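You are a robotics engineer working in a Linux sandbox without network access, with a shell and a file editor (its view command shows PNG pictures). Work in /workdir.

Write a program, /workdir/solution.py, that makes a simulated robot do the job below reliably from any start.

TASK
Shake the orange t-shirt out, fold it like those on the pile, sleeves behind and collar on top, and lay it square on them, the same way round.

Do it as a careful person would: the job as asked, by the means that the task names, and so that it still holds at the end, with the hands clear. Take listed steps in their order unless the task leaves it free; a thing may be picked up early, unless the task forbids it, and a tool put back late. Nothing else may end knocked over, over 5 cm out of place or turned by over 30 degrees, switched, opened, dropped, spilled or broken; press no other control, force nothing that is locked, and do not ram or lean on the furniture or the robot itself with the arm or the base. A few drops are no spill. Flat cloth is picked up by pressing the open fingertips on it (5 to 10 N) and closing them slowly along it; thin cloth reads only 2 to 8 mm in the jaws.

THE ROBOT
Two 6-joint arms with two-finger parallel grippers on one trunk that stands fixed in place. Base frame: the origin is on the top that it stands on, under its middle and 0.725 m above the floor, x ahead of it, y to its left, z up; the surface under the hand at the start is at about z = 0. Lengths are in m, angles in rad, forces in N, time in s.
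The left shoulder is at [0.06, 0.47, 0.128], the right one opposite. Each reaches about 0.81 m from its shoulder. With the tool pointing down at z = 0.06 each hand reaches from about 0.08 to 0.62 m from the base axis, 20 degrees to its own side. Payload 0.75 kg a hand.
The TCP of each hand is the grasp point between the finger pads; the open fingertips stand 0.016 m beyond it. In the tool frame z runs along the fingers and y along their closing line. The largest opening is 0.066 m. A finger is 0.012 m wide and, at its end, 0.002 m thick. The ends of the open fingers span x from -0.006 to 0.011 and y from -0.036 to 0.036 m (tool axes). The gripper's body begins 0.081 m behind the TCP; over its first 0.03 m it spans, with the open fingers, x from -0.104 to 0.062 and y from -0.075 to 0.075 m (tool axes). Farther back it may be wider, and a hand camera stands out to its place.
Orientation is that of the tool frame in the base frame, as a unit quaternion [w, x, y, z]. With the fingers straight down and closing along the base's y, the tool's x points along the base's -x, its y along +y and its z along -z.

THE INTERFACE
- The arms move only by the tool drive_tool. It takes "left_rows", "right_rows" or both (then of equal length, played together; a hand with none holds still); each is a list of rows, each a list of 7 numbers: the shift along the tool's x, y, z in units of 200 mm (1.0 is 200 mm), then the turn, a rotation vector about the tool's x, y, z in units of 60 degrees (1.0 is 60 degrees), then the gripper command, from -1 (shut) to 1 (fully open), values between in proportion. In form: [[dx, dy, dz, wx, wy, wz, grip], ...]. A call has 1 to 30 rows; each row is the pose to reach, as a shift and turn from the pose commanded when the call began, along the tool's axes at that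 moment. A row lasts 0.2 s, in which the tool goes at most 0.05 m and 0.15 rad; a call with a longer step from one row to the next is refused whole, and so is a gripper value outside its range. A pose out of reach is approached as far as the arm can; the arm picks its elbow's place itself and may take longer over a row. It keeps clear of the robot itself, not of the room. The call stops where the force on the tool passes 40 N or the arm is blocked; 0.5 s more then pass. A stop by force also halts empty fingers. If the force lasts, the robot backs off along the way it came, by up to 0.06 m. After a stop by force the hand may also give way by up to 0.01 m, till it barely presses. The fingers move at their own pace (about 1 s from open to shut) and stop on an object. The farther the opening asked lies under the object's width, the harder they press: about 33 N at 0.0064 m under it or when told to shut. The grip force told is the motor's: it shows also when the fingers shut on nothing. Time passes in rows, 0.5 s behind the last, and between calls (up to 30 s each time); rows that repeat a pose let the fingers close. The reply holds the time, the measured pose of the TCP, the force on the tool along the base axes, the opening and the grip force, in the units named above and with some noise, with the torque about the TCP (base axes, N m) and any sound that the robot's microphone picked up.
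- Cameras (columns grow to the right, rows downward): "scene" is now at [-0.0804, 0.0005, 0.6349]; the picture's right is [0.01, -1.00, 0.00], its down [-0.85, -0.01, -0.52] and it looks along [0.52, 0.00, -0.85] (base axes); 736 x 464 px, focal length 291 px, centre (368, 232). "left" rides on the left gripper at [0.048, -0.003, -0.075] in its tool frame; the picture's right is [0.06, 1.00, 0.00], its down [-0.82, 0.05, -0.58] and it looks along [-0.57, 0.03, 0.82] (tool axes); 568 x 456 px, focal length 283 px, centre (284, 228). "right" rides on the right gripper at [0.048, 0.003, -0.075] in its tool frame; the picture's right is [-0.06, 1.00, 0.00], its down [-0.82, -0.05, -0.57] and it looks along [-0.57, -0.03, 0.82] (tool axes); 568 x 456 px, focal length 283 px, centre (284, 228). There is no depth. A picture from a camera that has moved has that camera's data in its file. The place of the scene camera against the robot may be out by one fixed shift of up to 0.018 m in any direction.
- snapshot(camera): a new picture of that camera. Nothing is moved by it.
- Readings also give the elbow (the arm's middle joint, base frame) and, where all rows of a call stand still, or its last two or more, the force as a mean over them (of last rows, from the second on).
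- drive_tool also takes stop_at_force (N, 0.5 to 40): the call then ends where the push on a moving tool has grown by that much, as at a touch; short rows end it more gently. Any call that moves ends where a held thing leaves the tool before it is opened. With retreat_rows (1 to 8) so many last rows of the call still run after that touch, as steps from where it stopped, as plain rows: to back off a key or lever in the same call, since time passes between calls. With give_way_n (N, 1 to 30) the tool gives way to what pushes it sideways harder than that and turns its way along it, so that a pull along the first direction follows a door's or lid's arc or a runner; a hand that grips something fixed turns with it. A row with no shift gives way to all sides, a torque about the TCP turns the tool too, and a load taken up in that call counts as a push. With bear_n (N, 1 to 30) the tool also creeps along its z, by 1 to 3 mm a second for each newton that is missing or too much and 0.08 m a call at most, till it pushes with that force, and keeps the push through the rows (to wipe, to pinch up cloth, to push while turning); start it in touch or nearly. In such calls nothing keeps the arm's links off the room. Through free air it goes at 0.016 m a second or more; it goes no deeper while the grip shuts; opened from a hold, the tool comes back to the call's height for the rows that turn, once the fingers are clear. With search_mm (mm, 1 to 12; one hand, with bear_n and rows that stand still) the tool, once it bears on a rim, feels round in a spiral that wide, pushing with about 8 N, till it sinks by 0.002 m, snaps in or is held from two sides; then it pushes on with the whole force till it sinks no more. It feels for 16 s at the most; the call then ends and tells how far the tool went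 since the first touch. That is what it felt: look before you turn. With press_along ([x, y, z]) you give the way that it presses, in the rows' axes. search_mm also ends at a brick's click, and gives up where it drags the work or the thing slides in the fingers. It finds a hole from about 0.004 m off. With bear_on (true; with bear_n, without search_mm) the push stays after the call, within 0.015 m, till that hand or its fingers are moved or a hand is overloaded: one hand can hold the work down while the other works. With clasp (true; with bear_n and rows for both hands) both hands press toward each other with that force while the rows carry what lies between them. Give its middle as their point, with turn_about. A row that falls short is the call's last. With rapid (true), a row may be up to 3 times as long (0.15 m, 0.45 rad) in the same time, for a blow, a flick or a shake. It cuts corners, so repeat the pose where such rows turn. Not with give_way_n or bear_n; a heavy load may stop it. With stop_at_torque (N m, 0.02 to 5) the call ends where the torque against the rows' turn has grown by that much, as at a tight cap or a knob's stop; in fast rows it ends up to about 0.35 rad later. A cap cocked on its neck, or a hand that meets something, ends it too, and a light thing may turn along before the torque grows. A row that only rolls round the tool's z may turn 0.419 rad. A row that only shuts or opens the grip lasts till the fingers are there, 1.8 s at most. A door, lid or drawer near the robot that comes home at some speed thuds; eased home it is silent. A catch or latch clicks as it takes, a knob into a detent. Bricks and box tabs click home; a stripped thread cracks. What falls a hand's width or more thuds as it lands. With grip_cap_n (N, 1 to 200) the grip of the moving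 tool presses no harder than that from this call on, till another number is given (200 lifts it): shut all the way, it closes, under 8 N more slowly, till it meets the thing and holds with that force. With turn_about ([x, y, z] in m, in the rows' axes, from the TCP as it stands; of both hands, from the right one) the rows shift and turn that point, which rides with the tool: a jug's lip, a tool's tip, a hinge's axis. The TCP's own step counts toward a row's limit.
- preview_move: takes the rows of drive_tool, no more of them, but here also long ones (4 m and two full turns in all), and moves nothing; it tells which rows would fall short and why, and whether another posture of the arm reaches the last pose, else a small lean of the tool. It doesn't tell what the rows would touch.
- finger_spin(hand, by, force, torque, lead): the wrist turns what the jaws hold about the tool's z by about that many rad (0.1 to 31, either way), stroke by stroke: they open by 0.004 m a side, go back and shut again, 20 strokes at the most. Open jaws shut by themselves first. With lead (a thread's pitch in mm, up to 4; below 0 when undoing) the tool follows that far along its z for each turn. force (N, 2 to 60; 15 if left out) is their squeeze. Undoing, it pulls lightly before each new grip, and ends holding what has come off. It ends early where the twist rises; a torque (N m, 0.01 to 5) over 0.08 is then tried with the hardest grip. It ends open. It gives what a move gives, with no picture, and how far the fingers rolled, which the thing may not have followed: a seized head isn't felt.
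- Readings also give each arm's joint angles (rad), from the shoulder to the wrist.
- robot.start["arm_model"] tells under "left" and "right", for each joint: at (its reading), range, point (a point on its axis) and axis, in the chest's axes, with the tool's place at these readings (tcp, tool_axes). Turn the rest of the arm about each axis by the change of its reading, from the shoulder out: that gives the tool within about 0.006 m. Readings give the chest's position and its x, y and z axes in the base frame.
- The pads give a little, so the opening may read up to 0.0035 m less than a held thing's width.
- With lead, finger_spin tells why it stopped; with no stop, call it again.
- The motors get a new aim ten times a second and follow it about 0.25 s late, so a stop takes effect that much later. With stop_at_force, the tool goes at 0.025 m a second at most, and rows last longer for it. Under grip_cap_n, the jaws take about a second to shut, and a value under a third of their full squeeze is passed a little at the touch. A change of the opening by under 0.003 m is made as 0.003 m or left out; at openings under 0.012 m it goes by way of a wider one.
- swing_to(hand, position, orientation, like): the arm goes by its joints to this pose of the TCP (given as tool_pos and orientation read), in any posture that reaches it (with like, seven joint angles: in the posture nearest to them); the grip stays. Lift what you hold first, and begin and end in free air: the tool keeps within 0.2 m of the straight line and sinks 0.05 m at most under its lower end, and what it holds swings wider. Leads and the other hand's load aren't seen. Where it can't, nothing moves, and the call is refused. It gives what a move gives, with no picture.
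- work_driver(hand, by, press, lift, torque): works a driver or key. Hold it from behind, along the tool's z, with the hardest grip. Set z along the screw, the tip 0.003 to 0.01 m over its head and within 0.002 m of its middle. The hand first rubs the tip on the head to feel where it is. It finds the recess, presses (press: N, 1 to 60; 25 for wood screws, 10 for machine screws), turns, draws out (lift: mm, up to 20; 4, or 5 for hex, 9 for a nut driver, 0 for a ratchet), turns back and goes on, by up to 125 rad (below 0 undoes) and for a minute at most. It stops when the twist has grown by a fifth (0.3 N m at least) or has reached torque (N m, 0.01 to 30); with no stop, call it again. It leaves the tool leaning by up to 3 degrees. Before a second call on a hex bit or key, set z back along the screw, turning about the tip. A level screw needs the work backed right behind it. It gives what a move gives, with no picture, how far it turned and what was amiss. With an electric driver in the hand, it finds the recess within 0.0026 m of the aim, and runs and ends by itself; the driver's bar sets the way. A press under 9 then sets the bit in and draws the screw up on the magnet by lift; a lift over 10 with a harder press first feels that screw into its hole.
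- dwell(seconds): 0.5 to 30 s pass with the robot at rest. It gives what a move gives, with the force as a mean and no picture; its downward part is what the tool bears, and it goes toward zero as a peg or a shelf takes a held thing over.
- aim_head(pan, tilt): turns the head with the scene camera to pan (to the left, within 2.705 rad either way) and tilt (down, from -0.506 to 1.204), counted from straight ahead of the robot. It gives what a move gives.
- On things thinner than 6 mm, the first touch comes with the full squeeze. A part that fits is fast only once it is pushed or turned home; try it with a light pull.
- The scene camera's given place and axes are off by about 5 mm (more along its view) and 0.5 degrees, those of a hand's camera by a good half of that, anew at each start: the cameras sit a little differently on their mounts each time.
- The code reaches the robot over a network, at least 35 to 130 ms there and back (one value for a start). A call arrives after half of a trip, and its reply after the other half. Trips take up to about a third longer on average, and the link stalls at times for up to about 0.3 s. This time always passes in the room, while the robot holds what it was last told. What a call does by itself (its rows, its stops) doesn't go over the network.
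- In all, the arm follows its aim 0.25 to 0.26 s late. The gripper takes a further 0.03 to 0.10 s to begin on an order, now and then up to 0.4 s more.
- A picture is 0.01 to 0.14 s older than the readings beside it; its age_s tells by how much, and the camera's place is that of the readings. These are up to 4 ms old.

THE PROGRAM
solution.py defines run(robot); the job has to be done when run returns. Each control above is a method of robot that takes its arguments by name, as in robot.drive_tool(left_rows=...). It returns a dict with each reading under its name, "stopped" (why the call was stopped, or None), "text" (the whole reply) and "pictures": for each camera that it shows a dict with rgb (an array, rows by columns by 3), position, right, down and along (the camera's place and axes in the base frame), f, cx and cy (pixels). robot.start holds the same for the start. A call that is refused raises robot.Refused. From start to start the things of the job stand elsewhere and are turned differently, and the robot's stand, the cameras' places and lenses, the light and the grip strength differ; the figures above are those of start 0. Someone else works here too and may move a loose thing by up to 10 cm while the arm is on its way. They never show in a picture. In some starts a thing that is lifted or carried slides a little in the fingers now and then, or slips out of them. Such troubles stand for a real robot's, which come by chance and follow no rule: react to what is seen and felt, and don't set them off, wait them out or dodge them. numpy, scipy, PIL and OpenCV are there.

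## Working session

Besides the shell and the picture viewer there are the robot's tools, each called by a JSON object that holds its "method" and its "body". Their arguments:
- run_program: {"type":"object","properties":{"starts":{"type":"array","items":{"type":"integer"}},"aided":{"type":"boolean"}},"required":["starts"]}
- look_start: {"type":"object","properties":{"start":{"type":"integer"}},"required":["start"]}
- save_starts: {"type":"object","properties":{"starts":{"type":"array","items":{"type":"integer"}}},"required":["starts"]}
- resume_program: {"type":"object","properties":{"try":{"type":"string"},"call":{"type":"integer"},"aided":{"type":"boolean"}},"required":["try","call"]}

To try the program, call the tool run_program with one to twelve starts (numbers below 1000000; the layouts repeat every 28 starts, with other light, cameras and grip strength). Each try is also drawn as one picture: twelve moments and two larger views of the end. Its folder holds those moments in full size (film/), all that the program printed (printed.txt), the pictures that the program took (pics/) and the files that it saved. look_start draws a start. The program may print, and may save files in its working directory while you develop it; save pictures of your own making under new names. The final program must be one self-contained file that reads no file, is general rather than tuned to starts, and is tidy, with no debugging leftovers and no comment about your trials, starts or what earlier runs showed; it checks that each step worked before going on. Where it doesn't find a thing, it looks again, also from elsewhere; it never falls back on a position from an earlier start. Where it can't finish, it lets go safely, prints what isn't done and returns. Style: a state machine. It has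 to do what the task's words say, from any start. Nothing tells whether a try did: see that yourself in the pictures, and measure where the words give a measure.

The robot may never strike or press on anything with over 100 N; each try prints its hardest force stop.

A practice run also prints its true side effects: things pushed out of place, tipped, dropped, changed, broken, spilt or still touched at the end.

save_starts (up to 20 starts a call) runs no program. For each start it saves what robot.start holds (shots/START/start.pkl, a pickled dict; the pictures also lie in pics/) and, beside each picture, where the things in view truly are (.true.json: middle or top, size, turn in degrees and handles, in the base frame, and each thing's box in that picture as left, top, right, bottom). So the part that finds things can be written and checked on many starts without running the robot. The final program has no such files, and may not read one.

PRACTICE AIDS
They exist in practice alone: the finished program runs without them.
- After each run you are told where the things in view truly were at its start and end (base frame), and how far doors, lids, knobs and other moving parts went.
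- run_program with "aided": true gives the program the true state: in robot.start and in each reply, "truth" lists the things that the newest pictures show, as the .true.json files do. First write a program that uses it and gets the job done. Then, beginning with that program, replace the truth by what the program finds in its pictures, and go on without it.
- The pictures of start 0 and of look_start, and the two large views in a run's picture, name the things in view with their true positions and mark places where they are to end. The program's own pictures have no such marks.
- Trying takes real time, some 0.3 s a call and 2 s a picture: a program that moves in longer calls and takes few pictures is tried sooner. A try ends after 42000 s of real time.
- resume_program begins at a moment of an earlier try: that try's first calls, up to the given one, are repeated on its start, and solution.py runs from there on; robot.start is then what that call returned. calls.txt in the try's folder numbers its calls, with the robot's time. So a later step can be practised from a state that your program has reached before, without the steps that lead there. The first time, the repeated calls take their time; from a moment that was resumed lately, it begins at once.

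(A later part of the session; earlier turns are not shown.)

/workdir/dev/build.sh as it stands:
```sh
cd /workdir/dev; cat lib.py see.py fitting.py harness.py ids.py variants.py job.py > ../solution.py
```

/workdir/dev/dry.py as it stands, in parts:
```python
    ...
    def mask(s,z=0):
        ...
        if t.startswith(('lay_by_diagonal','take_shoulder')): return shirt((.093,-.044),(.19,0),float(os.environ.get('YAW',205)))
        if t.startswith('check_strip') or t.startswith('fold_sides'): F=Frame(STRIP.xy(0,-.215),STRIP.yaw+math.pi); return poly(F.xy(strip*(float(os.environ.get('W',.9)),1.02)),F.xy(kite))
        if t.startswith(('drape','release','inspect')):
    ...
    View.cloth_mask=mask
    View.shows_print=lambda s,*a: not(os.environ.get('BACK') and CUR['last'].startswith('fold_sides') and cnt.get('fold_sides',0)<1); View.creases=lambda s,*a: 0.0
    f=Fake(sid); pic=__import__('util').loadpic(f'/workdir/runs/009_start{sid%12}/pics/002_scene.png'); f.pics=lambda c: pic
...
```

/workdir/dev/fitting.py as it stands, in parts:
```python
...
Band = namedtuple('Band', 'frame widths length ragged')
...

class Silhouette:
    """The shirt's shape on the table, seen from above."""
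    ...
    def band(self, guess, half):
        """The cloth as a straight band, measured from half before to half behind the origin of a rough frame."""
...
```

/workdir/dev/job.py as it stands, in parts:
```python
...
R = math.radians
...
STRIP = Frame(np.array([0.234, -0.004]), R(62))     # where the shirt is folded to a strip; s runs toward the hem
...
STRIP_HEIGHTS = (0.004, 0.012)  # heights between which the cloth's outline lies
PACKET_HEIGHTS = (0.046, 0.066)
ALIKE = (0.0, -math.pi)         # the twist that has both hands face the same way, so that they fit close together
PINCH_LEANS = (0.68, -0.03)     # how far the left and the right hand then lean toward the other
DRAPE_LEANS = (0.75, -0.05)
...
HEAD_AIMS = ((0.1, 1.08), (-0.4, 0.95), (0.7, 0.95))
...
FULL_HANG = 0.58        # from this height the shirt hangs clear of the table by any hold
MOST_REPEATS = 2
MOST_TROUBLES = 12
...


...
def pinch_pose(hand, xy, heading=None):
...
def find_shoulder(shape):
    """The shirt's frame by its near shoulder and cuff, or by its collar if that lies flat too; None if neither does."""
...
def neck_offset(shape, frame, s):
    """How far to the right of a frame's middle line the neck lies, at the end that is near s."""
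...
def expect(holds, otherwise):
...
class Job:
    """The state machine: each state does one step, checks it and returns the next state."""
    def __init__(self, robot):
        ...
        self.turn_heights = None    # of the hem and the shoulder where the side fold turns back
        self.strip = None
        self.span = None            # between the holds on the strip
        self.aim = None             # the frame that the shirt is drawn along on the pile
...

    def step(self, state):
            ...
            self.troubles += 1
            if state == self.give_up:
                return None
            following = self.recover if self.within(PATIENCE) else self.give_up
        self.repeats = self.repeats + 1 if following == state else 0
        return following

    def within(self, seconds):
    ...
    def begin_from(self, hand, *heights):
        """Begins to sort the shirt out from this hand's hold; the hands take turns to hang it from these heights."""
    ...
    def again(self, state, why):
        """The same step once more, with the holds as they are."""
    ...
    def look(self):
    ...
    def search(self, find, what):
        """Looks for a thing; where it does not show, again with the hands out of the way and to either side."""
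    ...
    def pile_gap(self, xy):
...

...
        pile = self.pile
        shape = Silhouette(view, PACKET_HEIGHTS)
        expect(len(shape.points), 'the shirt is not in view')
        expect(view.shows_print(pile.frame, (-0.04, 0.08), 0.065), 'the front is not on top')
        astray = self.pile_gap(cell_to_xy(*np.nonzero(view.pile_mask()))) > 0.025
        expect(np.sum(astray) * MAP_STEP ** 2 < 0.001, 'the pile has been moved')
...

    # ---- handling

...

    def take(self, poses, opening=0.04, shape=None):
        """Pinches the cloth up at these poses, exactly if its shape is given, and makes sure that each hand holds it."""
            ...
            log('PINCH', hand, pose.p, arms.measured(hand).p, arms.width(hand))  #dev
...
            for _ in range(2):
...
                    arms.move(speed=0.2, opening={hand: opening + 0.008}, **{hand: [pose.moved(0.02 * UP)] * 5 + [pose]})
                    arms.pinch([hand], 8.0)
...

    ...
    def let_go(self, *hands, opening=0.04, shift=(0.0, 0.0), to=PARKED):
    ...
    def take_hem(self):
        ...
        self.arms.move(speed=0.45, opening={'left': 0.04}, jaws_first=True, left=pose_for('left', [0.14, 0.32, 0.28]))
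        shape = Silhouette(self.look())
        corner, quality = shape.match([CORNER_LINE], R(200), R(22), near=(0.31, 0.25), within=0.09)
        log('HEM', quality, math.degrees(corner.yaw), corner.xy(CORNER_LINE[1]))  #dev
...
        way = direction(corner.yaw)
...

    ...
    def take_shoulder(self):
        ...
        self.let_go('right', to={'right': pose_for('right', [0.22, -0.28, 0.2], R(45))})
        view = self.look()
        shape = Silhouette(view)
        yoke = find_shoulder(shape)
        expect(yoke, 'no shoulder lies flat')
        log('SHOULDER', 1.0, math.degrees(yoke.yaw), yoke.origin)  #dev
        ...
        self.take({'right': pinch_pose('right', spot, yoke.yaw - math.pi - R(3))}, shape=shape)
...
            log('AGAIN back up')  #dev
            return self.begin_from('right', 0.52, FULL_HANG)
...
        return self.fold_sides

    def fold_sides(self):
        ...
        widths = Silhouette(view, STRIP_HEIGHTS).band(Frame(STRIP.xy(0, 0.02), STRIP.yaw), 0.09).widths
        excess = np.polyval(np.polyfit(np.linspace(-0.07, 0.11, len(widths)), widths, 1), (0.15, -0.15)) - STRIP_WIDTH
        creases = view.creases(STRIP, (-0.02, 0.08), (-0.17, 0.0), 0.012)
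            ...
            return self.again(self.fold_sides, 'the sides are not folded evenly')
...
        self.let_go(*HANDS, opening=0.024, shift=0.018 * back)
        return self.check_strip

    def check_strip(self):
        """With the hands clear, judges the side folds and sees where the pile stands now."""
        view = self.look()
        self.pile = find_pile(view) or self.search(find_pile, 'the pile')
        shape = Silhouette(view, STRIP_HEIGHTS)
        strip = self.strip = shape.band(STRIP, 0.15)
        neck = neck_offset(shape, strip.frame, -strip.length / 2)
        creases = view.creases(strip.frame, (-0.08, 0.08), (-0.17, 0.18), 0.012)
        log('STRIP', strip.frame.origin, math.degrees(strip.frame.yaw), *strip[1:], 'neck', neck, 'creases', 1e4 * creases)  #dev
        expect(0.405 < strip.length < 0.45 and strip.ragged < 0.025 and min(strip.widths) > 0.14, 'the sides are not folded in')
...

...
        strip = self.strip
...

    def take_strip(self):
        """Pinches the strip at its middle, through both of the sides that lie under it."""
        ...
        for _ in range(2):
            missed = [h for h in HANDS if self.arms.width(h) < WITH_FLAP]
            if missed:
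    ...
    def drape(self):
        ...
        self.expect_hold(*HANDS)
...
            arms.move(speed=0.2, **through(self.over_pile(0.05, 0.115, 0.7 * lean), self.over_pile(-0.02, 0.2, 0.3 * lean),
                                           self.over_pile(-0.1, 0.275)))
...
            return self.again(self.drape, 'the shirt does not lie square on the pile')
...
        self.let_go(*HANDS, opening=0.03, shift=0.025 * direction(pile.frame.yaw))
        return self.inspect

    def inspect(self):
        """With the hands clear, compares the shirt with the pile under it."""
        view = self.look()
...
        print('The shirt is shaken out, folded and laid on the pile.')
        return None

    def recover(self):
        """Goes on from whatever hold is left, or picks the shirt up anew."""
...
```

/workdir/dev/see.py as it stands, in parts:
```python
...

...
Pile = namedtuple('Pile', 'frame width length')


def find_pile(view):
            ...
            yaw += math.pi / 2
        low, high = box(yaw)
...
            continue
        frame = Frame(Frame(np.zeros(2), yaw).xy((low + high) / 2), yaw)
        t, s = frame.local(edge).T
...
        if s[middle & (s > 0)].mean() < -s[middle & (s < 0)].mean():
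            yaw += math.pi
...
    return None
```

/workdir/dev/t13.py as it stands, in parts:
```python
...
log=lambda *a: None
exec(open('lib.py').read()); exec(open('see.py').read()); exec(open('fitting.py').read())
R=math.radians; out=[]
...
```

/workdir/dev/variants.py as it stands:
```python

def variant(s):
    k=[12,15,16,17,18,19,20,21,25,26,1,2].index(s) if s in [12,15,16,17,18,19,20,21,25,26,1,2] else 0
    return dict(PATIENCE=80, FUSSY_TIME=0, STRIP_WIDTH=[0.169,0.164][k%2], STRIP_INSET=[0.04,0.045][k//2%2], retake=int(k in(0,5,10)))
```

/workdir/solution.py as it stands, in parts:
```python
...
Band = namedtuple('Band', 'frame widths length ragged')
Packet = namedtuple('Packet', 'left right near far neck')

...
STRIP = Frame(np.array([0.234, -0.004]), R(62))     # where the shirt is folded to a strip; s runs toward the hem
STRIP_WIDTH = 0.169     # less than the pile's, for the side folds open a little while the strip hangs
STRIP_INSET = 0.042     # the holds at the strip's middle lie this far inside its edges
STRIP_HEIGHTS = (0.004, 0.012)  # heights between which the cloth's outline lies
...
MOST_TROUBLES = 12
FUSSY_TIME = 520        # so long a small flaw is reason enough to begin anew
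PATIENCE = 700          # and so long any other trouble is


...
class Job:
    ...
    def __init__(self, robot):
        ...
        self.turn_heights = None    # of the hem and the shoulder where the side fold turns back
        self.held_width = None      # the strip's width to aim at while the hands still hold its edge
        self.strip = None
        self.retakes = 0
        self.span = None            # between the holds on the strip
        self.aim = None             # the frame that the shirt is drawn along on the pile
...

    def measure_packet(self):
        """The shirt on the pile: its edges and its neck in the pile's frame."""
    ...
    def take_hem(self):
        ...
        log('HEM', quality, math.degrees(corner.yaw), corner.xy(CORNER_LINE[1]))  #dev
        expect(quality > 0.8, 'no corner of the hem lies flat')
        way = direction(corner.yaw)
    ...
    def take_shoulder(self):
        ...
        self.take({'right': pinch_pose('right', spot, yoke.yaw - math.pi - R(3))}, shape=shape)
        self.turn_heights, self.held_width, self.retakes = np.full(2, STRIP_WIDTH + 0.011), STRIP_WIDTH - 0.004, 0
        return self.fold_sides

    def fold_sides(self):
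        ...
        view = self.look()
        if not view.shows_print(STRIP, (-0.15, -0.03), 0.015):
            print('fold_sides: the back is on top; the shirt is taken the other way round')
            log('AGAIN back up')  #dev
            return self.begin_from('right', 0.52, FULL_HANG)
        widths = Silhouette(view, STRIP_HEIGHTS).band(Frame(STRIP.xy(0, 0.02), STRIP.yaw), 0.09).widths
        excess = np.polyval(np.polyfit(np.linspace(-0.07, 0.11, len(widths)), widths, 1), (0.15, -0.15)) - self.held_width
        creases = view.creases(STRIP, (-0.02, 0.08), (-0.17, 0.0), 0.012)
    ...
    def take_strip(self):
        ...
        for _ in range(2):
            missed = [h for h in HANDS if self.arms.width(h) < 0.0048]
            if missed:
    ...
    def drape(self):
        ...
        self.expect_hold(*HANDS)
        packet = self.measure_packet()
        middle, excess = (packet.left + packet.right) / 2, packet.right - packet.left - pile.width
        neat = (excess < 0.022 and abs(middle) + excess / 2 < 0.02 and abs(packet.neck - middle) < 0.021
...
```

```bash
cd /workdir/dev; python3 - <<'E'
def sub(s,a,b,n=1):
    assert s.count(a)==n,(a,s.count(a)); return s.replace(a,b)
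s=open('see.py').read()
s=sub(s,"""        low, high = box(yaw)
        frame = Frame(Frame(np.zeros(2), yaw).xy((low + high) / 2), yaw)
        t, s = frame.local(edge).T
        middle = abs(t) < 0.02
        if abs(high[0] - low[0] - 0.192) > 0.02 or abs(high[1] - low[1] - 0.218) > 0.02:
            continue
        if s[middle & (s > 0)].mean() < -s[middle & (s < 0)].mean():
            frame = Frame(frame.origin, wrap(yaw + math.pi))
        return Pile(frame, *(high - low))
""","""        low, high = box(yaw)
        if np.abs(high - low - PILE_SIZE).max() > 0.02:
            continue
        frame = Frame(Frame(np.zeros(2), yaw).xy((low + high) / 2), yaw)
        t, s = frame.local(edge).T
        middle, sides = abs(t) < 0.02, [(abs(s) < 0.065) & (k * t > 0) for k in (-1, 1)]
        if s[middle & (s > 0)].mean() < -s[middle & (s < 0)].mean():
            yaw += math.pi
        yaw -= np.mean([np.polyfit(s[side], t[side], 1)[0] for side in sides])
        return Pile(Frame(frame.origin, wrap(yaw)), *(high - low))
""")
s=sub(s,"Pile = namedtuple('Pile', 'frame width length')\n","PILE_SIZE = (0.192, 0.218)\nPile = namedtuple('Pile', 'frame width length')\n")
open('see.py','w').write(s)

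s=open('fitting.py').read()
s=sub(s,"Packet = namedtuple('Packet', 'left right near far neck')","Packet = namedtuple('Packet', 'offset excess flaw fill')")
open('fitting.py','w').write(s)

s=open('job.py').read()
s=sub(s,"STRIP_WIDTH = 0.169     # less than the pile's, for the side folds open a little while the strip hangs",
        "STRIP_WIDTH = 0.162     # less than the pile's, for the side folds open a little when they are let go and when they hang")
s=sub(s,"STRIP_INSET = 0.042 ","STRIP_INSET = 0.041 ")
s=sub(s,"FULL_HANG = 0.58 ","BOTH_PLIES = 0.0031     # the jaws read this much or more on the front and the back of the shirt together\nWITH_FLAP = 0.0048      # and this much with a side that is folded under them\nFULL_HANG = 0.58 ")
s=sub(s,"""FUSSY_TIME = 520        # so long a small flaw is reason enough to begin anew
PATIENCE = 700          # and so long any other trouble is
""","""NEAT = 0.019            # a shirt with no greater flaw than this is let go at once
TOLERANCE = 0.025
FUSSY_TIME = 450        # so long a doubtful fold is reason enough to begin anew
PATIENCE = 720          # and so long any real trouble is
""")
s=sub(s,"""        self.held_width = None      # the strip's width to aim at while the hands still hold its edge
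        self.strip = None
        self.retakes = 0
""","        self.strip = None\n")
a=s.index("    def measure_packet(self):"); b=s.index("    # ---- handling")
s=s[:a]+'''    def measure_packet(self, view):
        """The shirt on the pile: how far it lies off, how much too wide it is, its worst flaw and how it fills its box."""
        pile = self.pile
        shape = Silhouette(view, PACKET_HEIGHTS)
        expect(len(shape.points), 'the shirt is not in view')
        expect(view.shows_print(pile.frame, (-0.04, 0.08), 0.065), 'the front is not on top')
        astray = self.pile_gap(cell_to_xy(*np.nonzero(view.pile_mask()))) > 0.025
        expect(np.sum(astray) * MAP_STEP ** 2 < 0.001, 'the pile has been moved')
        box = np.percentile(pile.frame.local(shape.points), [0.1, 99.9], axis=0)
        (left, near), (right, far) = box - np.outer((-0.5, 0.5), (pile.width, pile.length + 0.012))
        middle, neck = (left + right) / 2, neck_offset(shape, pile.frame, -pile.length / 2)
        flaw = np.abs([left, right, right - left, near, far, neck - middle, 0.8 * neck]).max()
        fill = len(shape.points) * MAP_STEP ** 2 / np.prod(box[1] - box[0])
        log('PACKET', np.array([left, right, near, far]), 'neck', neck, 'flaw', flaw, 'fill', fill, np.sum(astray))  #dev
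        return Packet(np.array([(2 * middle + neck) / 3, near]), right - left, flaw, fill)

'''+s[b:]
s=sub(s,"""            for _ in range(2):
                if not arms.holds(hand):
                    pose = pose.moved(at(0.01 * unit(arms.pose[OTHER[hand]].p - pose.p), 0.0))
""","""            inward = 0.006 * direction(pose.heading) if shape else 0.01 * unit(arms.pose[OTHER[hand]].p - pose.p)
            for _ in range(2):
                if not arms.holds(hand) or (shape and arms.width(hand) < BOTH_PLIES):
                    pose = pose.moved(at(inward, 0.0))
""")
s=sub(s,"near=(0.31, 0.25), within=0.09)","near=(0.31, 0.25), within=0.09)")
s=sub(s,"expect(quality > 0.8, 'no corner of the hem lies flat')","expect(quality > 0.8 and abs(corner.yaw - R(200)) < R(22), 'no corner of the hem lies flat')")
s=sub(s,"""        shape = Silhouette(self.look())
        yoke = find_shoulder(shape)
""","""        view = self.look()
        shape = Silhouette(view)
        yoke = find_shoulder(shape)
""")
s=sub(s,"""        self.turn_heights, self.held_width, self.retakes = np.full(2, STRIP_WIDTH + 0.011), STRIP_WIDTH - 0.004, 0
        return self.fold_sides
""","""        if not view.shows_print(yoke, (-0.21, -0.06), 0.004):
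            print('take_shoulder: the back is on top; the shirt is taken the other way round')
            log('AGAIN back up')  #dev
            return self.begin_from('right', 0.52, FULL_HANG)
        self.turn_heights = np.full(2, STRIP_WIDTH + 0.015)
        return self.fold_sides
""")
s=sub(s,"""        if not view.shows_print(STRIP, (-0.15, -0.03), 0.015):
            print('fold_sides: the back is on top; the shirt is taken the other way round')
            log('AGAIN back up')  #dev
            return self.begin_from('right', 0.52, FULL_HANG)
""","")
s=sub(s,"(0.15, -0.15)) - self.held_width","(0.15, -0.15)) - STRIP_WIDTH")
a=s.index("        self.let_go(*HANDS, opening=0.024, shift=0.018 * back)"); b=s.index("    def take_strip(self):")
s=s[:a]+'''        expect((creases < 4e-4 and all(abs(excess) < 0.02)) or not self.within(PATIENCE), 'the sides do not fold evenly')
        self.let_go(*HANDS, opening=0.024, shift=0.018 * back)
        return self.check_strip

    def check_strip(self):
        """With the hands clear, judges the side folds and sees where the pile stands now."""
        view = self.look()
        self.pile = find_pile(view) or self.search(find_pile, 'the pile')
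        shape = Silhouette(view, STRIP_HEIGHTS)
        strip = self.strip = shape.band(STRIP, 0.15)
        neck = neck_offset(shape, strip.frame, -strip.length / 2)
        creases = view.creases(strip.frame, (-0.08, 0.08), (-0.17, 0.18), 0.012)
        log('STRIP', strip.frame.origin, math.degrees(strip.frame.yaw), *strip[1:], 'neck', neck, 'creases', 1e4 * creases)  #dev
        expect(0.405 < strip.length < 0.45 and strip.ragged < 0.025 and min(strip.widths) > 0.14, 'the sides are not folded in')
        neat = np.percentile(strip.widths, 75) < 0.179 and strip.ragged < 0.012 and abs(neck) < 0.017 and creases < 3.5e-4
        return self.take_corner if not neat and self.within(FUSSY_TIME) else self.take_strip

    def take_corner(self):
        """Begins anew from the near corner of the strip's hem, a hold that brings the front on top again."""
        print('take_corner: the sides are not folded neatly; once more from the start')
        log('AGAIN corner')  #dev
        strip = self.strip
        corner = strip.frame.xy(0.016 - strip.widths[-1] / 2, strip.length / 2 - 0.028)
        self.take({'left': pinch_pose('left', corner, strip.frame.yaw - math.pi)})
        return self.begin_from('left', FULL_HANG, FULL_HANG)

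'''+s[b:]
s=sub(s,"self.arms.width(h) < 0.0048","self.arms.width(h) < WITH_FLAP")
a=s.index("        packet = self.measure_packet()\n        middle"); b=s.index("    def recover(self):")
s=s[:a]+'''        packet = self.measure_packet(self.look())
        if packet.flaw > NEAT + 0.002 * self.repeats and packet.excess < 0.03 and self.repeats < MOST_REPEATS:
            arms.move(speed=0.2, **through(self.over_pile(0.05, 0.115, 0.7 * lean), self.over_pile(-0.02, 0.2, 0.3 * lean),
                                           self.over_pile(-0.1, 0.275)))
            self.aim = Frame(self.aim.xy(np.clip(packet.offset * (-0.7, -0.5), -0.012, 0.012)), self.aim.yaw)
            return self.again(self.drape, 'the shirt does not lie square on the pile')
        allowed = TOLERANCE - 0.003 * self.within(FUSSY_TIME)
        expect(packet.flaw < allowed or not self.within(PATIENCE), 'the shirt does not lie neatly on the pile')
        self.let_go(*HANDS, opening=0.03, shift=0.025 * direction(pile.frame.yaw))
        return self.inspect

    def inspect(self):
        """With the hands clear, compares the shirt with the pile under it."""
        view = self.look()
        packet = self.measure_packet(view)
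        creases = view.creases(self.pile.frame, (-0.085, 0.085), (-0.06, 0.1), 0.062)
        expect(packet.flaw < TOLERANCE + 0.002, 'the shirt does not lie square on the pile')
        expect(packet.fill > 0.79 and creases < 5e-4, 'the shirt does not lie smooth')
        print('The shirt is shaken out, folded and laid on the pile.')
        return None

'''+s[b:]
open('job.py','w').write(s)
E
cat > t14.py <<'E'
"""recorded pictures through the job's own checks"""
from fr import *
LOG=[]
def log(*a): LOG.append(a)
for f in('lib','see','fitting','job'): exec(open(f+'.py').read())
for run in sys.argv[1:]:
  for s in sorted(int(d.split('start')[1]) for d in glob.glob(f'/workdir/runs/{run}_start*')):
    L,cam=snaps(run,s); J=Job.__new__(Job); J.pile=None; o=[]
    for t,f,T in L:
        if t in('survey','check_strip','take_strip'): J.pile=find_pile(View(load(f,cam))) or J.pile
        if t=='take_shoulder':
            v=View(load(f,cam)); y=find_shoulder(Silhouette(v)); o.append(f'print={y and bool(v.shows_print(y,(-.21,-.06),.004))}')
        if re.fullmatch('drape.?|inspect',t):
            try: p=J.measure_packet(View(load(f,cam))); a=LOG[-1]; o.append(f'{t} {(1e3*a[1]).round().astype(int).tolist()} n{1e3*a[3]:.0f} F{1e3*p.flaw:.1f} {p.fill:.2f}')
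            except Trouble as e: o.append(str(e))
    print(run,s,f'yaw {math.degrees(J.pile.frame.yaw):.1f}',' | '.join(o))
E
python3 t14.py 021 020 019
```

```text
021 1 yaw 44.4 print=True
021 2 yaw 45.1 print=True | drape [-12, 20, -1, -6] n-16 F31.2 0.79 | drape [-21, 15, -2, -10] n-16 F36.9 0.79 | inspect [-21, 14, -1, 4] n-14 F35.6 0.85
021 12 yaw 45.4 print=False
021 15 yaw 44.4 print=True | drape [17, 25, -4, -4] n51 F40.5 0.74 | drape [15, 8, 1, 1] n21 F16.7 0.85 | inspect [15, 9, 4, 8] n23 F18.4 0.77
021 16 yaw 45.2 print=True | drape [7, 14, 4, -7] n3 F14.0 0.79 | inspect [7, 11, 8, 8] n12 F11.1 0.85
021 17 yaw 45.3 print=True | drape [-4, 1, 2, -10] n17 F18.7 0.84 | inspect [-3, 1, 9, 6] n26 F26.8 0.90
021 18 yaw 45.2 print=True | drape [-1, 11, -11, -14] n10 F14.4 0.85 | inspect [-2, 16, -8, 8] n15 F18.0 0.84
021 19 yaw 44.7 print=True | drape [-16, 0, -4, -8] n-36 F28.6 0.75 | inspect [-10, 1, 3, 5] n-21 F16.9 0.85
021 20 yaw 44.8 print=True | drape [-8, 4, -3, -7] n-14 F12.6 0.84 | inspect [-7, 4, -1, 0] n-8 F11.2 0.90
021 21 yaw 45.3 print=True | drape [0, 8, 9, -5] n-13 F16.5 0.77 | inspect [9, 10, 18, 12] n-6 F17.7 0.88
021 25 yaw 44.8 print=True | drape [9, -2, 6, -3] n-8 F11.7 0.86 | inspect [13, 2, 16, 12] n3 F15.9 0.93
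021 26 yaw 44.6 print=True | drape [11, 6, -4, -3] n6 F10.9 0.82 | inspect [11, 6, -3, 1] n5 F10.8 0.89
020 0 yaw 44.4 print=True | drape [-23, 1, -11, -8] n-0 F24.1 0.84 | drape [0, 17, -14, -11] n23 F18.8 0.82 | inspect [6, 18, -9, 1] n32 F25.7 0.87
020 3 yaw 44.8 print=True | print=True | drape [-24, 6, -9, -11] n10 F29.9 0.87 | inspect [-24, 9, -2, 2] n17 F33.1 0.89
020 4 yaw 45.9 print=True | print=True
020 7 yaw 45.0 print=True | drape [-27, 18, -1, -16] n-1 F44.5 0.81
020 9 yaw 44.8 print=True | drape [-15, 14, 0, -11] n9 F29.5 0.84 | print=True
020 10 yaw 44.9 print=True | print=True | drape [-26, 3, 2, -4] n18 F29.6 0.69 | inspect [-26, 2, 2, 4] n19 F31.1 0.86
020 13 yaw 44.4 print=True | drape [4, 18, 7, 6] n-5 F18.2 0.78 | inspect [6, 21, 15, 11] n2 F21.0 0.88
020 14 yaw 44.5 print=True | drape [-18, 9, -13, 2] n15 F26.9 0.85 | print=True
020 22 yaw 44.9 print=True | drape [1, 6, 0, -15] n8 F15.4 0.85 | inspect [5, 7, 4, -5] n13 F10.1 0.90
020 23 yaw 44.2 print=True | print=False
020 24 yaw 44.7 print=True | drape [5, 7, 10, -7] n-0 F10.0 0.83 | inspect [15, 11, 15, 6] n6 F15.4 0.88
020 27 yaw 44.7 print=True | print=None
019 0 yaw 44.5 print=True | drape [-14, 15, -2, 0] n25 F29.1 0.81 | inspect [-12, 17, 2, 10] n31 F29.2 0.84
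019 1 yaw 44.5 print=True
019 2 yaw 45.3 print=True | drape [0, 14, 10, -5] n53 F45.9 0.72 | drape [-5, 1, 4, -12] n31 F33.1 0.74 | inspect [-5, 0, 4, 1] n29 F31.6 0.89
019 3 yaw 44.7 print=True | drape [-4, 4, 4, -7] n21 F21.1 0.88 | inspect [1, 5, 11, 4] n25 F22.5 0.92
019 4 yaw 45.9 
019 5 yaw 44.7 print=True | drape [-12, 7, 8, -11] n8 F19.0 0.70 | inspect [-1, 13, 23, 3] n19 F22.9 0.78
019 6 yaw 45.2 print=True | drape [3, 7, 5, -9] n10 F9.0 0.84 | inspect [7, 8, 9, 5] n18 F14.3 0.87
019 7 yaw 45.0 print=None
019 8 yaw 44.4 print=True | drape [13, 15, 1, -8] n29 F23.1 0.86 | inspect [16, 15, 4, 5] n35 F28.0 0.92
019 9 yaw 44.8 print=True | drape [7, 22, 9, -11] n25 F22.0 0.82 | drape [-15, -1, 4, -13] n2 F15.4 0.84 | inspect [-15, -5, 6, -2] n3 F15.3 0.88
019 10 yaw 44.6 
019 11 yaw 45.1 print=True
```

```bash
cd /workdir/dev; for s in 2 16 17 18 19 20 21 25 26; do grep "snap scene" ../runs/021_start$s/log.txt | awk '{printf "%s ", $NF}'; echo; done
python3 - <<'E'
def sub(s,a,b,n=1):
    assert s.count(a)==n,(a,s.count(a)); return s.replace(a,b)
s=open('job.py').read()
s=sub(s,"middle, neck = (left + right) / 2, neck_offset(shape, pile.frame, -pile.length / 2)","middle, neck = (left + right) / 2, neck_offset(shape, pile.frame, -pile.length / 2) - NECK_PARALLAX")
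s=sub(s,"PACKET_HEIGHTS = (0.046, 0.066)\n","PACKET_HEIGHTS = (0.046, 0.066)\nNECK_PARALLAX = 0.004           # on the pile the collar stands a little higher and so seems to lie farther right\n")
s=sub(s,"""            if state == self.give_up:
                return None
""","""            if state == self.give_up:
                self.arms.set_jaws(0.04, *HANDS)
                return None
""")
open('job.py','w').write(s)
s=open('dry.py').read()
s=sub(s,"CUR['last'].startswith('fold_sides') and cnt.get('fold_sides',0)<1","CUR['last'].startswith('take_shoulder') and cnt.get('take_shoulder',0)<2")
s=sub(s,"View.creases=lambda s,*a: 0.0","View.creases=lambda s,*a: 1e-3*(CUR['last']==os.environ.get('CREASE') and cnt[CUR['last']]<=int(os.environ.get('TIMES',1)))")
s=sub(s,"float(os.environ.get('W',.9))","float(os.environ.get('W',.87))")
open('dry.py','w').write(s)
open('variants.py','w').write("\ndef variant(s):\n    return {}\n")
E
sh build.sh; F='grep -v wall'; V=1 python3 dry.py 1 | cut -c1-150| $F | tail -12; echo CORNER; CREASE=check_strip V=1 python3 dry.py 2 | cut -c1-150 | $F | grep -vE "^[A-Z]{3}"; echo BACK; BACK=1 python3 dry.py 2 | cut -c1-150; echo HELD; CREASE=fold_sides TIMES=3 python3 dry.py 1 | cut -c1-150 | $F; echo INSP; CREASE=inspect python3 dry.py 1 2 | cut -c1-150 | $F; echo OFF; OFF=1 python3 dry.py 1 2 | cut -c1-150 | $F; echo DRAPE; FAIL=drape,drape1 TIMES=3 python3 dry.py 1 2 | cut -c1-150 | $F
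```

```text
0.21 0.21 0.12 0.18 0.12 0.19 0.16 0.41 0.43 0.57 0.58 0.2 0.56 0.58 0.47 0.48 0.48 0.51 0.1 0.1 0.27 0.29 0.31 0.31 
0.21 0.21 0.13 0.17 0.14 0.25 0.16 0.43 0.44 0.59 0.6 0.22 0.63 0.65 0.49 0.51 0.11 0.1 0.27 0.28 
0.21 0.21 0.12 0.19 0.12 0.27 0.23 0.61 0.59 0.62 0.23 0.66 0.68 0.45 0.49 0.5 0.11 0.11 0.27 0.29 
0.21 0.21 0.13 0.17 0.13 0.25 0.23 0.6 0.56 0.63 0.21 0.63 0.66 0.48 0.49 0.11 0.11 0.28 0.3 
0.21 0.21 0.12 0.17 0.13 0.24 0.17 0.41 0.41 0.52 0.56 0.22 0.59 0.62 0.5 0.49 0.5 0.47 0.5 0.09 0.1 0.27 0.29 
0.21 0.21 0.14 0.16 0.12 0.2 0.17 0.38 0.38 0.55 0.57 0.2 0.62 0.66 0.49 0.51 0.1 0.1 0.28 0.3 
0.21 0.21 0.13 0.18 0.13 0.24 0.15 0.65 0.54 0.59 0.2 0.61 0.68 0.47 0.48 0.1 0.1 0.26 0.28 
0.21 0.21 0.13 0.19 0.12 0.23 0.16 0.45 0.46 0.55 0.58 0.2 0.61 0.67 0.49 0.5 0.09 0.1 0.25 0.28 
0.21 0.21 0.13 0.17 0.12 0.25 0.19 0.57 0.58 0.59 0.6 0.21 0.61 0.62 0.46 0.48 0.11 0.11 0.26 0.27 
       check_strip 87
STRIP [ 2.35947938e-01 -9.97890905e-05] 61.999999999999986 [0.163 0.162 0.162 0.162 0.162 0.162 0.162 0.162 0.163] 0.42529848367195733 0.0012058726040
       take_strip 87
  call 67 {'hands': 0.023} {'left': [0.19, 0.03, 0.09], 'right': [0.27, -0.01, 0.09]}
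  call 68 {'hands': 0.023} {'left': [0.19, 0.03, 0.03], 'right': [0.27, -0.01, 0.03]}
  call 69 {'hands': 0.025} {'left': [0.19, 0.03, 0.02], 'right': [0.27, -0.02, 0.02]}
       drape 94
PACKET [ 0.00156974 -0.00177264  0.00409524 -0.00259232] neck -0.004084058035132176 flaw 0.004095242837128282 fill 0.9720322787800064 0
       inspect 104
PACKET [ 0.00156974 -0.00177264  0.00409524 -0.00259232] neck -0.004084058035132176 flaw 0.004095242837128282 fill 0.9720322787800064 0
The shirt is shaken out, folded and laid on the pile.
       end 104
CORNER
===== 2
       survey 0
       pick_up 1
       find_tips 4
       find_tips 15
       spread 27
       take_sleeve 33
       lay_by_sleeves 41
       take_hem 47
       lay_by_diagonal 54
       take_shoulder 65
       fold_sides 74
       check_strip 87
       take_corner 87
take_corner: the sides are not folded neatly; once more from the start
       find_tips 92
       find_tips 104
       spread 116
       take_sleeve 122
       lay_by_sleeves 130
       take_hem 136
       lay_by_diagonal 143
       take_shoulder 154
       fold_sides 163
       check_strip 176
       take_strip 176
  call 130 {'hands': 0.023} {'left': [0.19, 0.03, 0.09], 'right': [0.27, -0.01, 0.09]}
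  call 131 {'hands': 0.023} {'left': [0.19, 0.03, 0.03], 'right': [0.27, -0.01, 0.03]}
  call 132 {'hands': 0.025} {'left': [0.19, 0.03, 0.02], 'right': [0.27, -0.02, 0.02]}
       drape 183
       inspect 193
The shirt is shaken out, folded and laid on the pile.
       end 193
BACK
===== 2
take_shoulder: the back is on top; the shirt is taken the other way round
  call 119 {'hands': 0.023} {'left': [0.19, 0.03, 0.09], 'right': [0.27, -0.01, 0.09]}
  call 120 {'hands': 0.023} {'left': [0.19, 0.03, 0.03], 'right': [0.27, -0.01, 0.03]}
  call 121 {'hands': 0.025} {'left': [0.19, 0.03, 0.02], 'right': [0.27, -0.02, 0.02]}
The shirt is shaken out, folded and laid on the pile.
       end 175
HELD
===== 1
fold_sides: the sides are not folded evenly; once more
fold_sides: the sides are not folded evenly; once more
fold_sides: the sides do not fold evenly
TROUBLE the sides do not fold evenly
  call 147 {'hands': 0.023} {'left': [0.19, 0.03, 0.09], 'right': [0.27, -0.01, 0.09]}
  call 148 {'hands': 0.023} {'left': [0.19, 0.03, 0.03], 'right': [0.27, -0.01, 0.03]}
  call 149 {'hands': 0.025} {'left': [0.19, 0.03, 0.02], 'right': [0.27, -0.02, 0.02]}
The shirt is shaken out, folded and laid on the pile.
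       end 218
INSP
===== 1
  call 67 {'hands': 0.023} {'left': [0.19, 0.03, 0.09], 'right': [0.27, -0.01, 0.09]}
  call 68 {'hands': 0.023} {'left': [0.19, 0.03, 0.03], 'right': [0.27, -0.01, 0.03]}
  call 69 {'hands': 0.025} {'left': [0.19, 0.03, 0.02], 'right': [0.27, -0.02, 0.02]}
inspect: the shirt does not lie smooth
TROUBLE the shirt does not lie smooth
  call 147 {'hands': 0.023} {'left': [0.19, 0.03, 0.09], 'right': [0.27, -0.01, 0.09]}
  call 148 {'hands': 0.023} {'left': [0.19, 0.03, 0.03], 'right': [0.27, -0.01, 0.03]}
  call 149 {'hands': 0.025} {'left': [0.19, 0.03, 0.02], 'right': [0.27, -0.02, 0.02]}
The shirt is shaken out, folded and laid on the pile.
       end 208
===== 2
  call 67 {'hands': 0.023} {'left': [0.19, 0.03, 0.09], 'right': [0.27, -0.01, 0.09]}
  call 68 {'hands': 0.023} {'left': [0.19, 0.03, 0.03], 'right': [0.27, -0.01, 0.03]}
  call 69 {'hands': 0.025} {'left': [0.19, 0.03, 0.02], 'right': [0.27, -0.02, 0.02]}
inspect: the shirt does not lie smooth
TROUBLE the shirt does not lie smooth
  call 147 {'hands': 0.023} {'left': [0.19, 0.03, 0.09], 'right': [0.27, -0.01, 0.09]}
  call 148 {'hands': 0.023} {'left': [0.19, 0.03, 0.03], 'right': [0.27, -0.01, 0.03]}
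  call 149 {'hands': 0.025} {'left': [0.19, 0.03, 0.02], 'right': [0.27, -0.02, 0.02]}
The shirt is shaken out, folded and laid on the pile.
       end 209
OFF
===== 1
  call 67 {'hands': 0.023} {'left': [0.19, 0.03, 0.09], 'right': [0.27, -0.01, 0.09]}
  call 68 {'hands': 0.023} {'left': [0.19, 0.03, 0.03], 'right': [0.27, -0.01, 0.03]}
  call 69 {'hands': 0.025} {'left': [0.19, 0.03, 0.02], 'right': [0.27, -0.02, 0.02]}
The shirt is shaken out, folded and laid on the pile.
       end 104
===== 2
  call 67 {'hands': 0.023} {'left': [0.19, 0.03, 0.09], 'right': [0.27, -0.01, 0.09]}
  call 68 {'hands': 0.023} {'left': [0.19, 0.03, 0.03], 'right': [0.27, -0.01, 0.03]}
  call 69 {'hands': 0.025} {'left': [0.19, 0.03, 0.02], 'right': [0.27, -0.02, 0.02]}
The shirt is shaken out, folded and laid on the pile.
       end 104
DRAPE
===== 1
  call 67 {'hands': 0.023} {'left': [0.19, 0.03, 0.09], 'right': [0.27, -0.01, 0.09]}
  call 68 {'hands': 0.023} {'left': [0.19, 0.03, 0.03], 'right': [0.27, -0.01, 0.03]}
  call 69 {'hands': 0.025} {'left': [0.19, 0.03, 0.02], 'right': [0.27, -0.02, 0.02]}
drape: the shirt does not lie square on the pile; once more
drape: the shirt does not lie square on the pile; once more
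drape: the shirt does not lie neatly on the pile
TROUBLE the shirt does not lie neatly on the pile
  call 163 {'hands': 0.023} {'left': [0.19, 0.03, 0.09], 'right': [0.27, -0.01, 0.09]}
  call 164 {'hands': 0.023} {'left': [0.19, 0.03, 0.03], 'right': [0.27, -0.01, 0.03]}
  call 165 {'hands': 0.025} {'left': [0.19, 0.03, 0.02], 'right': [0.27, -0.02, 0.02]}
The shirt is shaken out, folded and laid on the pile.
       end 232
===== 2
  call 67 {'hands': 0.023} {'left': [0.19, 0.03, 0.09], 'right': [0.27, -0.01, 0.09]}
  call 68 {'hands': 0.023} {'left': [0.19, 0.03, 0.03], 'right': [0.27, -0.01, 0.03]}
  call 69 {'hands': 0.025} {'left': [0.19, 0.03, 0.02], 'right': [0.27, -0.02, 0.02]}
drape: the shirt does not lie square on the pile; once more
drape: the shirt does not lie square on the pile; once more
drape: the shirt does not lie neatly on the pile
TROUBLE the shirt does not lie neatly on the pile
  call 163 {'hands': 0.023} {'left': [0.19, 0.03, 0.09], 'right': [0.27, -0.01, 0.09]}
  call 164 {'hands': 0.023} {'left': [0.19, 0.03, 0.03], 'right': [0.27, -0.01, 0.03]}
  call 165 {'hands': 0.025} {'left': [0.19, 0.03, 0.02], 'right': [0.27, -0.02, 0.02]}
The shirt is shaken out, folded and laid on the pile.
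       end 233
```

```bash
cd /workdir/dev; cat > head.py <<'E'
"""Shakes a t-shirt out, folds it and lays it on a pile of folded ones.

Hanging the shirt from one hand after the other finds its tips. From them the hands work their way to two
holds on the line of the first side fold, at the hem and at the shoulder. Laying the shirt there and back
from these holds folds both sides and sleeves under. The strip is then pinched at its middle, so that it
hangs folded in half, and is drawn over the pile. Lengths are in m, angles in rad.
"""
E
cat > final.sh <<'E'
cd /workdir/dev; cat head.py lib.py see.py fitting.py job.py | grep -v '#dev$' | python3 -c "
import sys,re; s=sys.stdin.read(); s=re.sub(r'\n{4,}','\n\n\n',s); open('../solution.py','w').write(s)"
E
sh final.sh; cd ..; python3 -m pyflakes solution.py 2>&1 | head; python3 - <<'E'
import ast,re,builtins
s=open('/workdir/solution.py').read(); t=ast.parse(s)
names=[n.id for n in ast.walk(t) if isinstance(n,ast.Name)]; attrs=[n.attr for n in ast.walk(t) if isinstance(n,ast.Attribute)]
loads={n.id for n in ast.walk(t) if isinstance(n,ast.Name) and isinstance(n.ctx,ast.Load)}
stores={n.id for n in ast.walk(t) if isinstance(n,ast.Name) and isinstance(n.ctx,ast.Store)}|{n.name for n in ast.walk(t) if isinstance(n,(ast.FunctionDef,ast.ClassDef))}|{a.arg for n in ast.walk(t) if isinstance(n,ast.arguments) for a in n.args+n.kwonlyargs+[x for x in(n.vararg,n.kwarg) if x]}|{(a.asname or a.name) for n in ast.walk(t) if isinstance(n,(ast.Import,ast.ImportFrom)) for a in n.names}|{n.name for n in ast.walk(t) if isinstance(n,ast.ExceptHandler)}
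print('undefined',loads-stores-set(dir(builtins))); print('unused',stores-loads-set(attrs))
print('long',[(i+1,len(l)) for i,l in enumerate(s.split('\n')) if len(l)>125]); print(len(s.split('\n')),re.findall(r'log\(|peek|#dev|open\(',s))
E
sed -n '/^# -* the job/,$p' solution.py | sed -n '1,135p'
```

```text
python3.13: No module named pyflakes
undefined set()
unused {'run', '_', '__init__'}
long [(472, 126), (519, 129), (525, 127), (582, 127), (846, 131), (883, 128), (907, 128), (982, 128)]
993 ['log(', 'log(']
# ---------------------------------------------------------------- the job

R = math.radians
SHOULDER_HOLD = 0.087   # the holds for the side fold lie this far from the shirt's middle
HEM_HOLD = 0.071
SLEEVE_SPAN = 0.445     # spans between the fingertips that leave the cloth just taut
DIAGONAL_SPAN = 0.384
HELD_LENGTH = 0.362
LAY_LINE = R(70)        # bearing of the line between the hands when the collar is laid out
STRIP = Frame(np.array([0.234, -0.004]), R(62))     # where the shirt is folded to a strip; s runs toward the hem
STRIP_WIDTH = 0.162     # less than the pile's, for the side folds open a little when they are let go and when they hang
STRIP_INSET = 0.041     # the holds at the strip's middle lie this far inside its edges
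STRIP_HEIGHTS = (0.004, 0.012)  # heights between which the cloth's outline lies
PACKET_HEIGHTS = (0.046, 0.066)
NECK_PARALLAX = 0.004           # on the pile the collar stands a little higher and so seems to lie farther right
ALIKE = (0.0, -math.pi)         # the twist that has both hands face the same way, so that they fit close together
PINCH_LEANS = (0.68, -0.03)     # how far the left and the right hand then lean toward the other
DRAPE_LEANS = (0.75, -0.05)
PARKED = {h: pose_for(h, [0.2, SIDE[h] * 0.4, 0.24]) for h in HANDS}
HEAD_AIMS = ((0.1, 1.08), (-0.4, 0.95), (0.7, 0.95))
BOTH_PLIES = 0.0031     # the jaws read this much or more on the front and the back of the shirt together
WITH_FLAP = 0.0048      # and this much with a side that is folded under them
FULL_HANG = 0.58        # from this height the shirt hangs clear of the table by any hold
MOST_REPEATS = 2
MOST_TROUBLES = 12
NEAT = 0.019            # a shirt with no greater flaw than this is let go at once
TOLERANCE = 0.025
FUSSY_TIME = 450        # so long a doubtful fold is reason enough to begin anew
PATIENCE = 720          # and so long any real trouble is


def far_tip(points, way, radius):
    """A spot just inside the cloth's farthest corner along a way."""
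    if not len(points):
        raise Trouble('the shirt is not in view')
    tip = points[np.argmax(points @ way)]
    return points[np.linalg.norm(points - tip, axis=1) < radius].mean(0)


def pinch_pose(hand, xy, heading=None):
    return pose_for(hand, at(xy, TIP + 0.009), heading, level=True)


def abreast(frame, span, s, z, inward, lean=0.0):
    """Both hands side by side across a frame, their jaws closing along it."""
    return stretched(frame.xy(0, s), frame.yaw + math.pi / 2, span, z, inward, lean * direction(frame.yaw), ALIKE)


def find_shoulder(shape):
    """The shirt's frame by its near shoulder and cuff, or by its collar if that lies flat too; None if neither does."""
    sleeve = shape.match([SHOULDER_LINE, CUFF_LINE], LAY_LINE + R(142), R(27), near=(0.15, 0.05), within=0.08)
    collar = shape.match([NECK_LINE, SHOULDER_LINE], sleeve.frame.yaw, R(8), near=sleeve.frame.xy(0.051, -0.023), within=0.025)
    if collar.quality > 0.94 and abs(collar.frame.yaw - sleeve.frame.yaw) < R(9):
        return collar.frame
    return sleeve.frame if sleeve.quality > 0.87 and sleeve.frame.yaw < LAY_LINE + R(168) else None


def neck_offset(shape, frame, s):
    """How far to the right of a frame's middle line the neck lies, at the end that is near s."""
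    neck = shape.match([NECK_LINE], frame.yaw + math.pi, R(15), near=frame.xy(0, s), within=0.05)
    return frame.local(neck.frame.origin)[0]


def expect(holds, otherwise):
    if not holds:
        raise Trouble(otherwise)


class Job:
    """The state machine: each state does one step, checks it and returns the next state."""

    def __init__(self, robot):
        self.robot = robot
        self.arms = Arms(robot)
        self.camera_shift = None
        self.pile = None
        self.hangs = []             # the hands and heights that the shirt is still to hang from
        self.turn_heights = None    # of the hem and the shoulder where the side fold turns back
        self.strip = None
        self.span = None            # between the holds on the strip
        self.aim = None             # the frame that the shirt is drawn along on the pile
        self.repeats = 0
        self.troubles = 0

    def step(self, state):
        """Runs one state and gives the next."""
        try:
            following = state()
        except (Trouble, self.robot.Refused) as trouble:
            print(f'{state.__name__}: {trouble}')
            self.troubles += 1
            if state == self.give_up:
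                self.arms.set_jaws(0.04, *HANDS)
                return None
            following = self.recover if self.within(PATIENCE) else self.give_up
        self.repeats = self.repeats + 1 if following == state else 0
        return following

    def within(self, seconds):
        return self.arms.reading['clock'] - self.robot.start['clock'] < seconds and self.troubles < MOST_TROUBLES

    def begin_from(self, hand, *heights):
        """Begins to sort the shirt out from this hand's hold; the hands take turns to hang it from these heights."""
        expect(self.within(PATIENCE), 'there is no time to begin anew')
        self.hangs = list(zip((hand, OTHER[hand], hand), heights))
        return self.find_tips

    def again(self, state, why):
        """The same step once more, with the holds as they are."""
        expect(self.repeats < MOST_REPEATS, why)
        print(f'{state.__name__}: {why}; once more')
        return state

    # ---- looking

    def look(self):
        picture = self.robot.snapshot(camera='scene')['pictures']['scene']
        if self.camera_shift is None:
            self.camera_shift = camera_error(picture)
        return View(dict(picture, position=picture['position'] + self.camera_shift))

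    def aim_head(self, pan, tilt):
        self.robot.aim_head(pan=pan, tilt=tilt)

    def search(self, find, what):
        """Looks for a thing; where it does not show, again with the hands out of the way and to either side."""
        found = find(self.look())
        if found is None:
            self.arms.move(speed=0.4, **PARKED)
            for aim in HEAD_AIMS:
                if found is None:
                    self.aim_head(*aim)
                    found = find(self.look())
            self.aim_head(*HEAD_AIMS[0])
        expect(found is not None, f'{what} is not to be seen within reach')
```

{"method": "save_starts", "body": {"starts": [500,501,502,503,504,505,506,507,508,509,510,511,512,513,514,515,516,517,518,519]}}

```text
shots/500: start.pkl, pics/000_scene.true.json, pics/000_right.true.json, pics/000_left.true.json
shots/501: start.pkl, pics/000_scene.true.json, pics/000_right.true.json, pics/000_left.true.json
shots/502: start.pkl, pics/000_scene.true.json, pics/000_right.true.json, pics/000_left.true.json
shots/503: start.pkl, pics/000_scene.true.json, pics/000_right.true.json, pics/000_left.true.json
shots/504: start.pkl, pics/000_scene.true.json, pics/000_right.true.json, pics/000_left.true.json
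shots/505: start.pkl, pics/000_scene.true.json, pics/000_right.true.json, pics/000_left.true.json
shots/506: start.pkl, pics/000_scene.true.json, pics/000_right.true.json, pics/000_left.true.json
shots/507: start.pkl, pics/000_scene.true.json, pics/000_right.true.json, pics/000_left.true.json
shots/508: start.pkl, pics/000_scene.true.json, pics/000_right.true.json, pics/000_left.true.json
shots/509: start.pkl, pics/000_scene.true.json, pics/000_right.true.json, pics/000_left.true.json
shots/510: start.pkl, pics/000_scene.true.json, pics/000_right.true.json, pics/000_left.true.json
shots/511: start.pkl, pics/000_scene.true.json, pics/000_right.true.json, pics/000_left.true.json
shots/512: start.pkl, pics/000_scene.true.json, pics/000_right.true.json, pics/000_left.true.json
shots/513: start.pkl, pics/000_scene.true.json, pics/000_right.true.json, pics/000_left.true.json
shots/514: start.pkl, pics/000_scene.true.json, pics/000_right.true.json, pics/000_left.true.json
shots/515: start.pkl, pics/000_scene.true.json, pics/000_right.true.json, pics/000_left.true.json
shots/516: start.pkl, pics/000_scene.true.json, pics/000_right.true.json, pics/000_left.true.json
shots/517: start.pkl, pics/000_scene.true.json, pics/000_right.true.json, pics/000_left.true.json
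shots/518: start.pkl, pics/000_scene.true.json, pics/000_right.true.json, pics/000_left.true.json
shots/519: start.pkl, pics/000_scene.true.json, pics/000_right.true.json, pics/000_left.true.json
```

```bash
cd /workdir; grep -l "left the tool" runs/0{13,14,15,16,17,18,19,20,21}_start*/log.txt; grep -h "^TROUBLE" runs/0{18,19,20,21}_start*/log.txt | cut -c1-70 | sort | uniq -c; ls shots | wc -l
```

```text
runs/014_start1/log.txt
runs/017_start11/log.txt
runs/017_start4/log.txt
runs/017_start5/log.txt
runs/017_start6/log.txt
runs/018_start14/log.txt
runs/021_start12/log.txt
      5 TROUBLE no room for the hand
      8 TROUBLE no shoulder lies flat
      1 TROUBLE stopped in row 3 (left hand): the held thing left the tool; th
      2 TROUBLE the collar does not lie flat
      1 TROUBLE the front is not on top
      3 TROUBLE the left hand holds nothing
      4 TROUBLE the shirt does not lie neatly on the pile
      1 TROUBLE the sides are not folded in
      1 TROUBLE there is no time to begin anew
48
```

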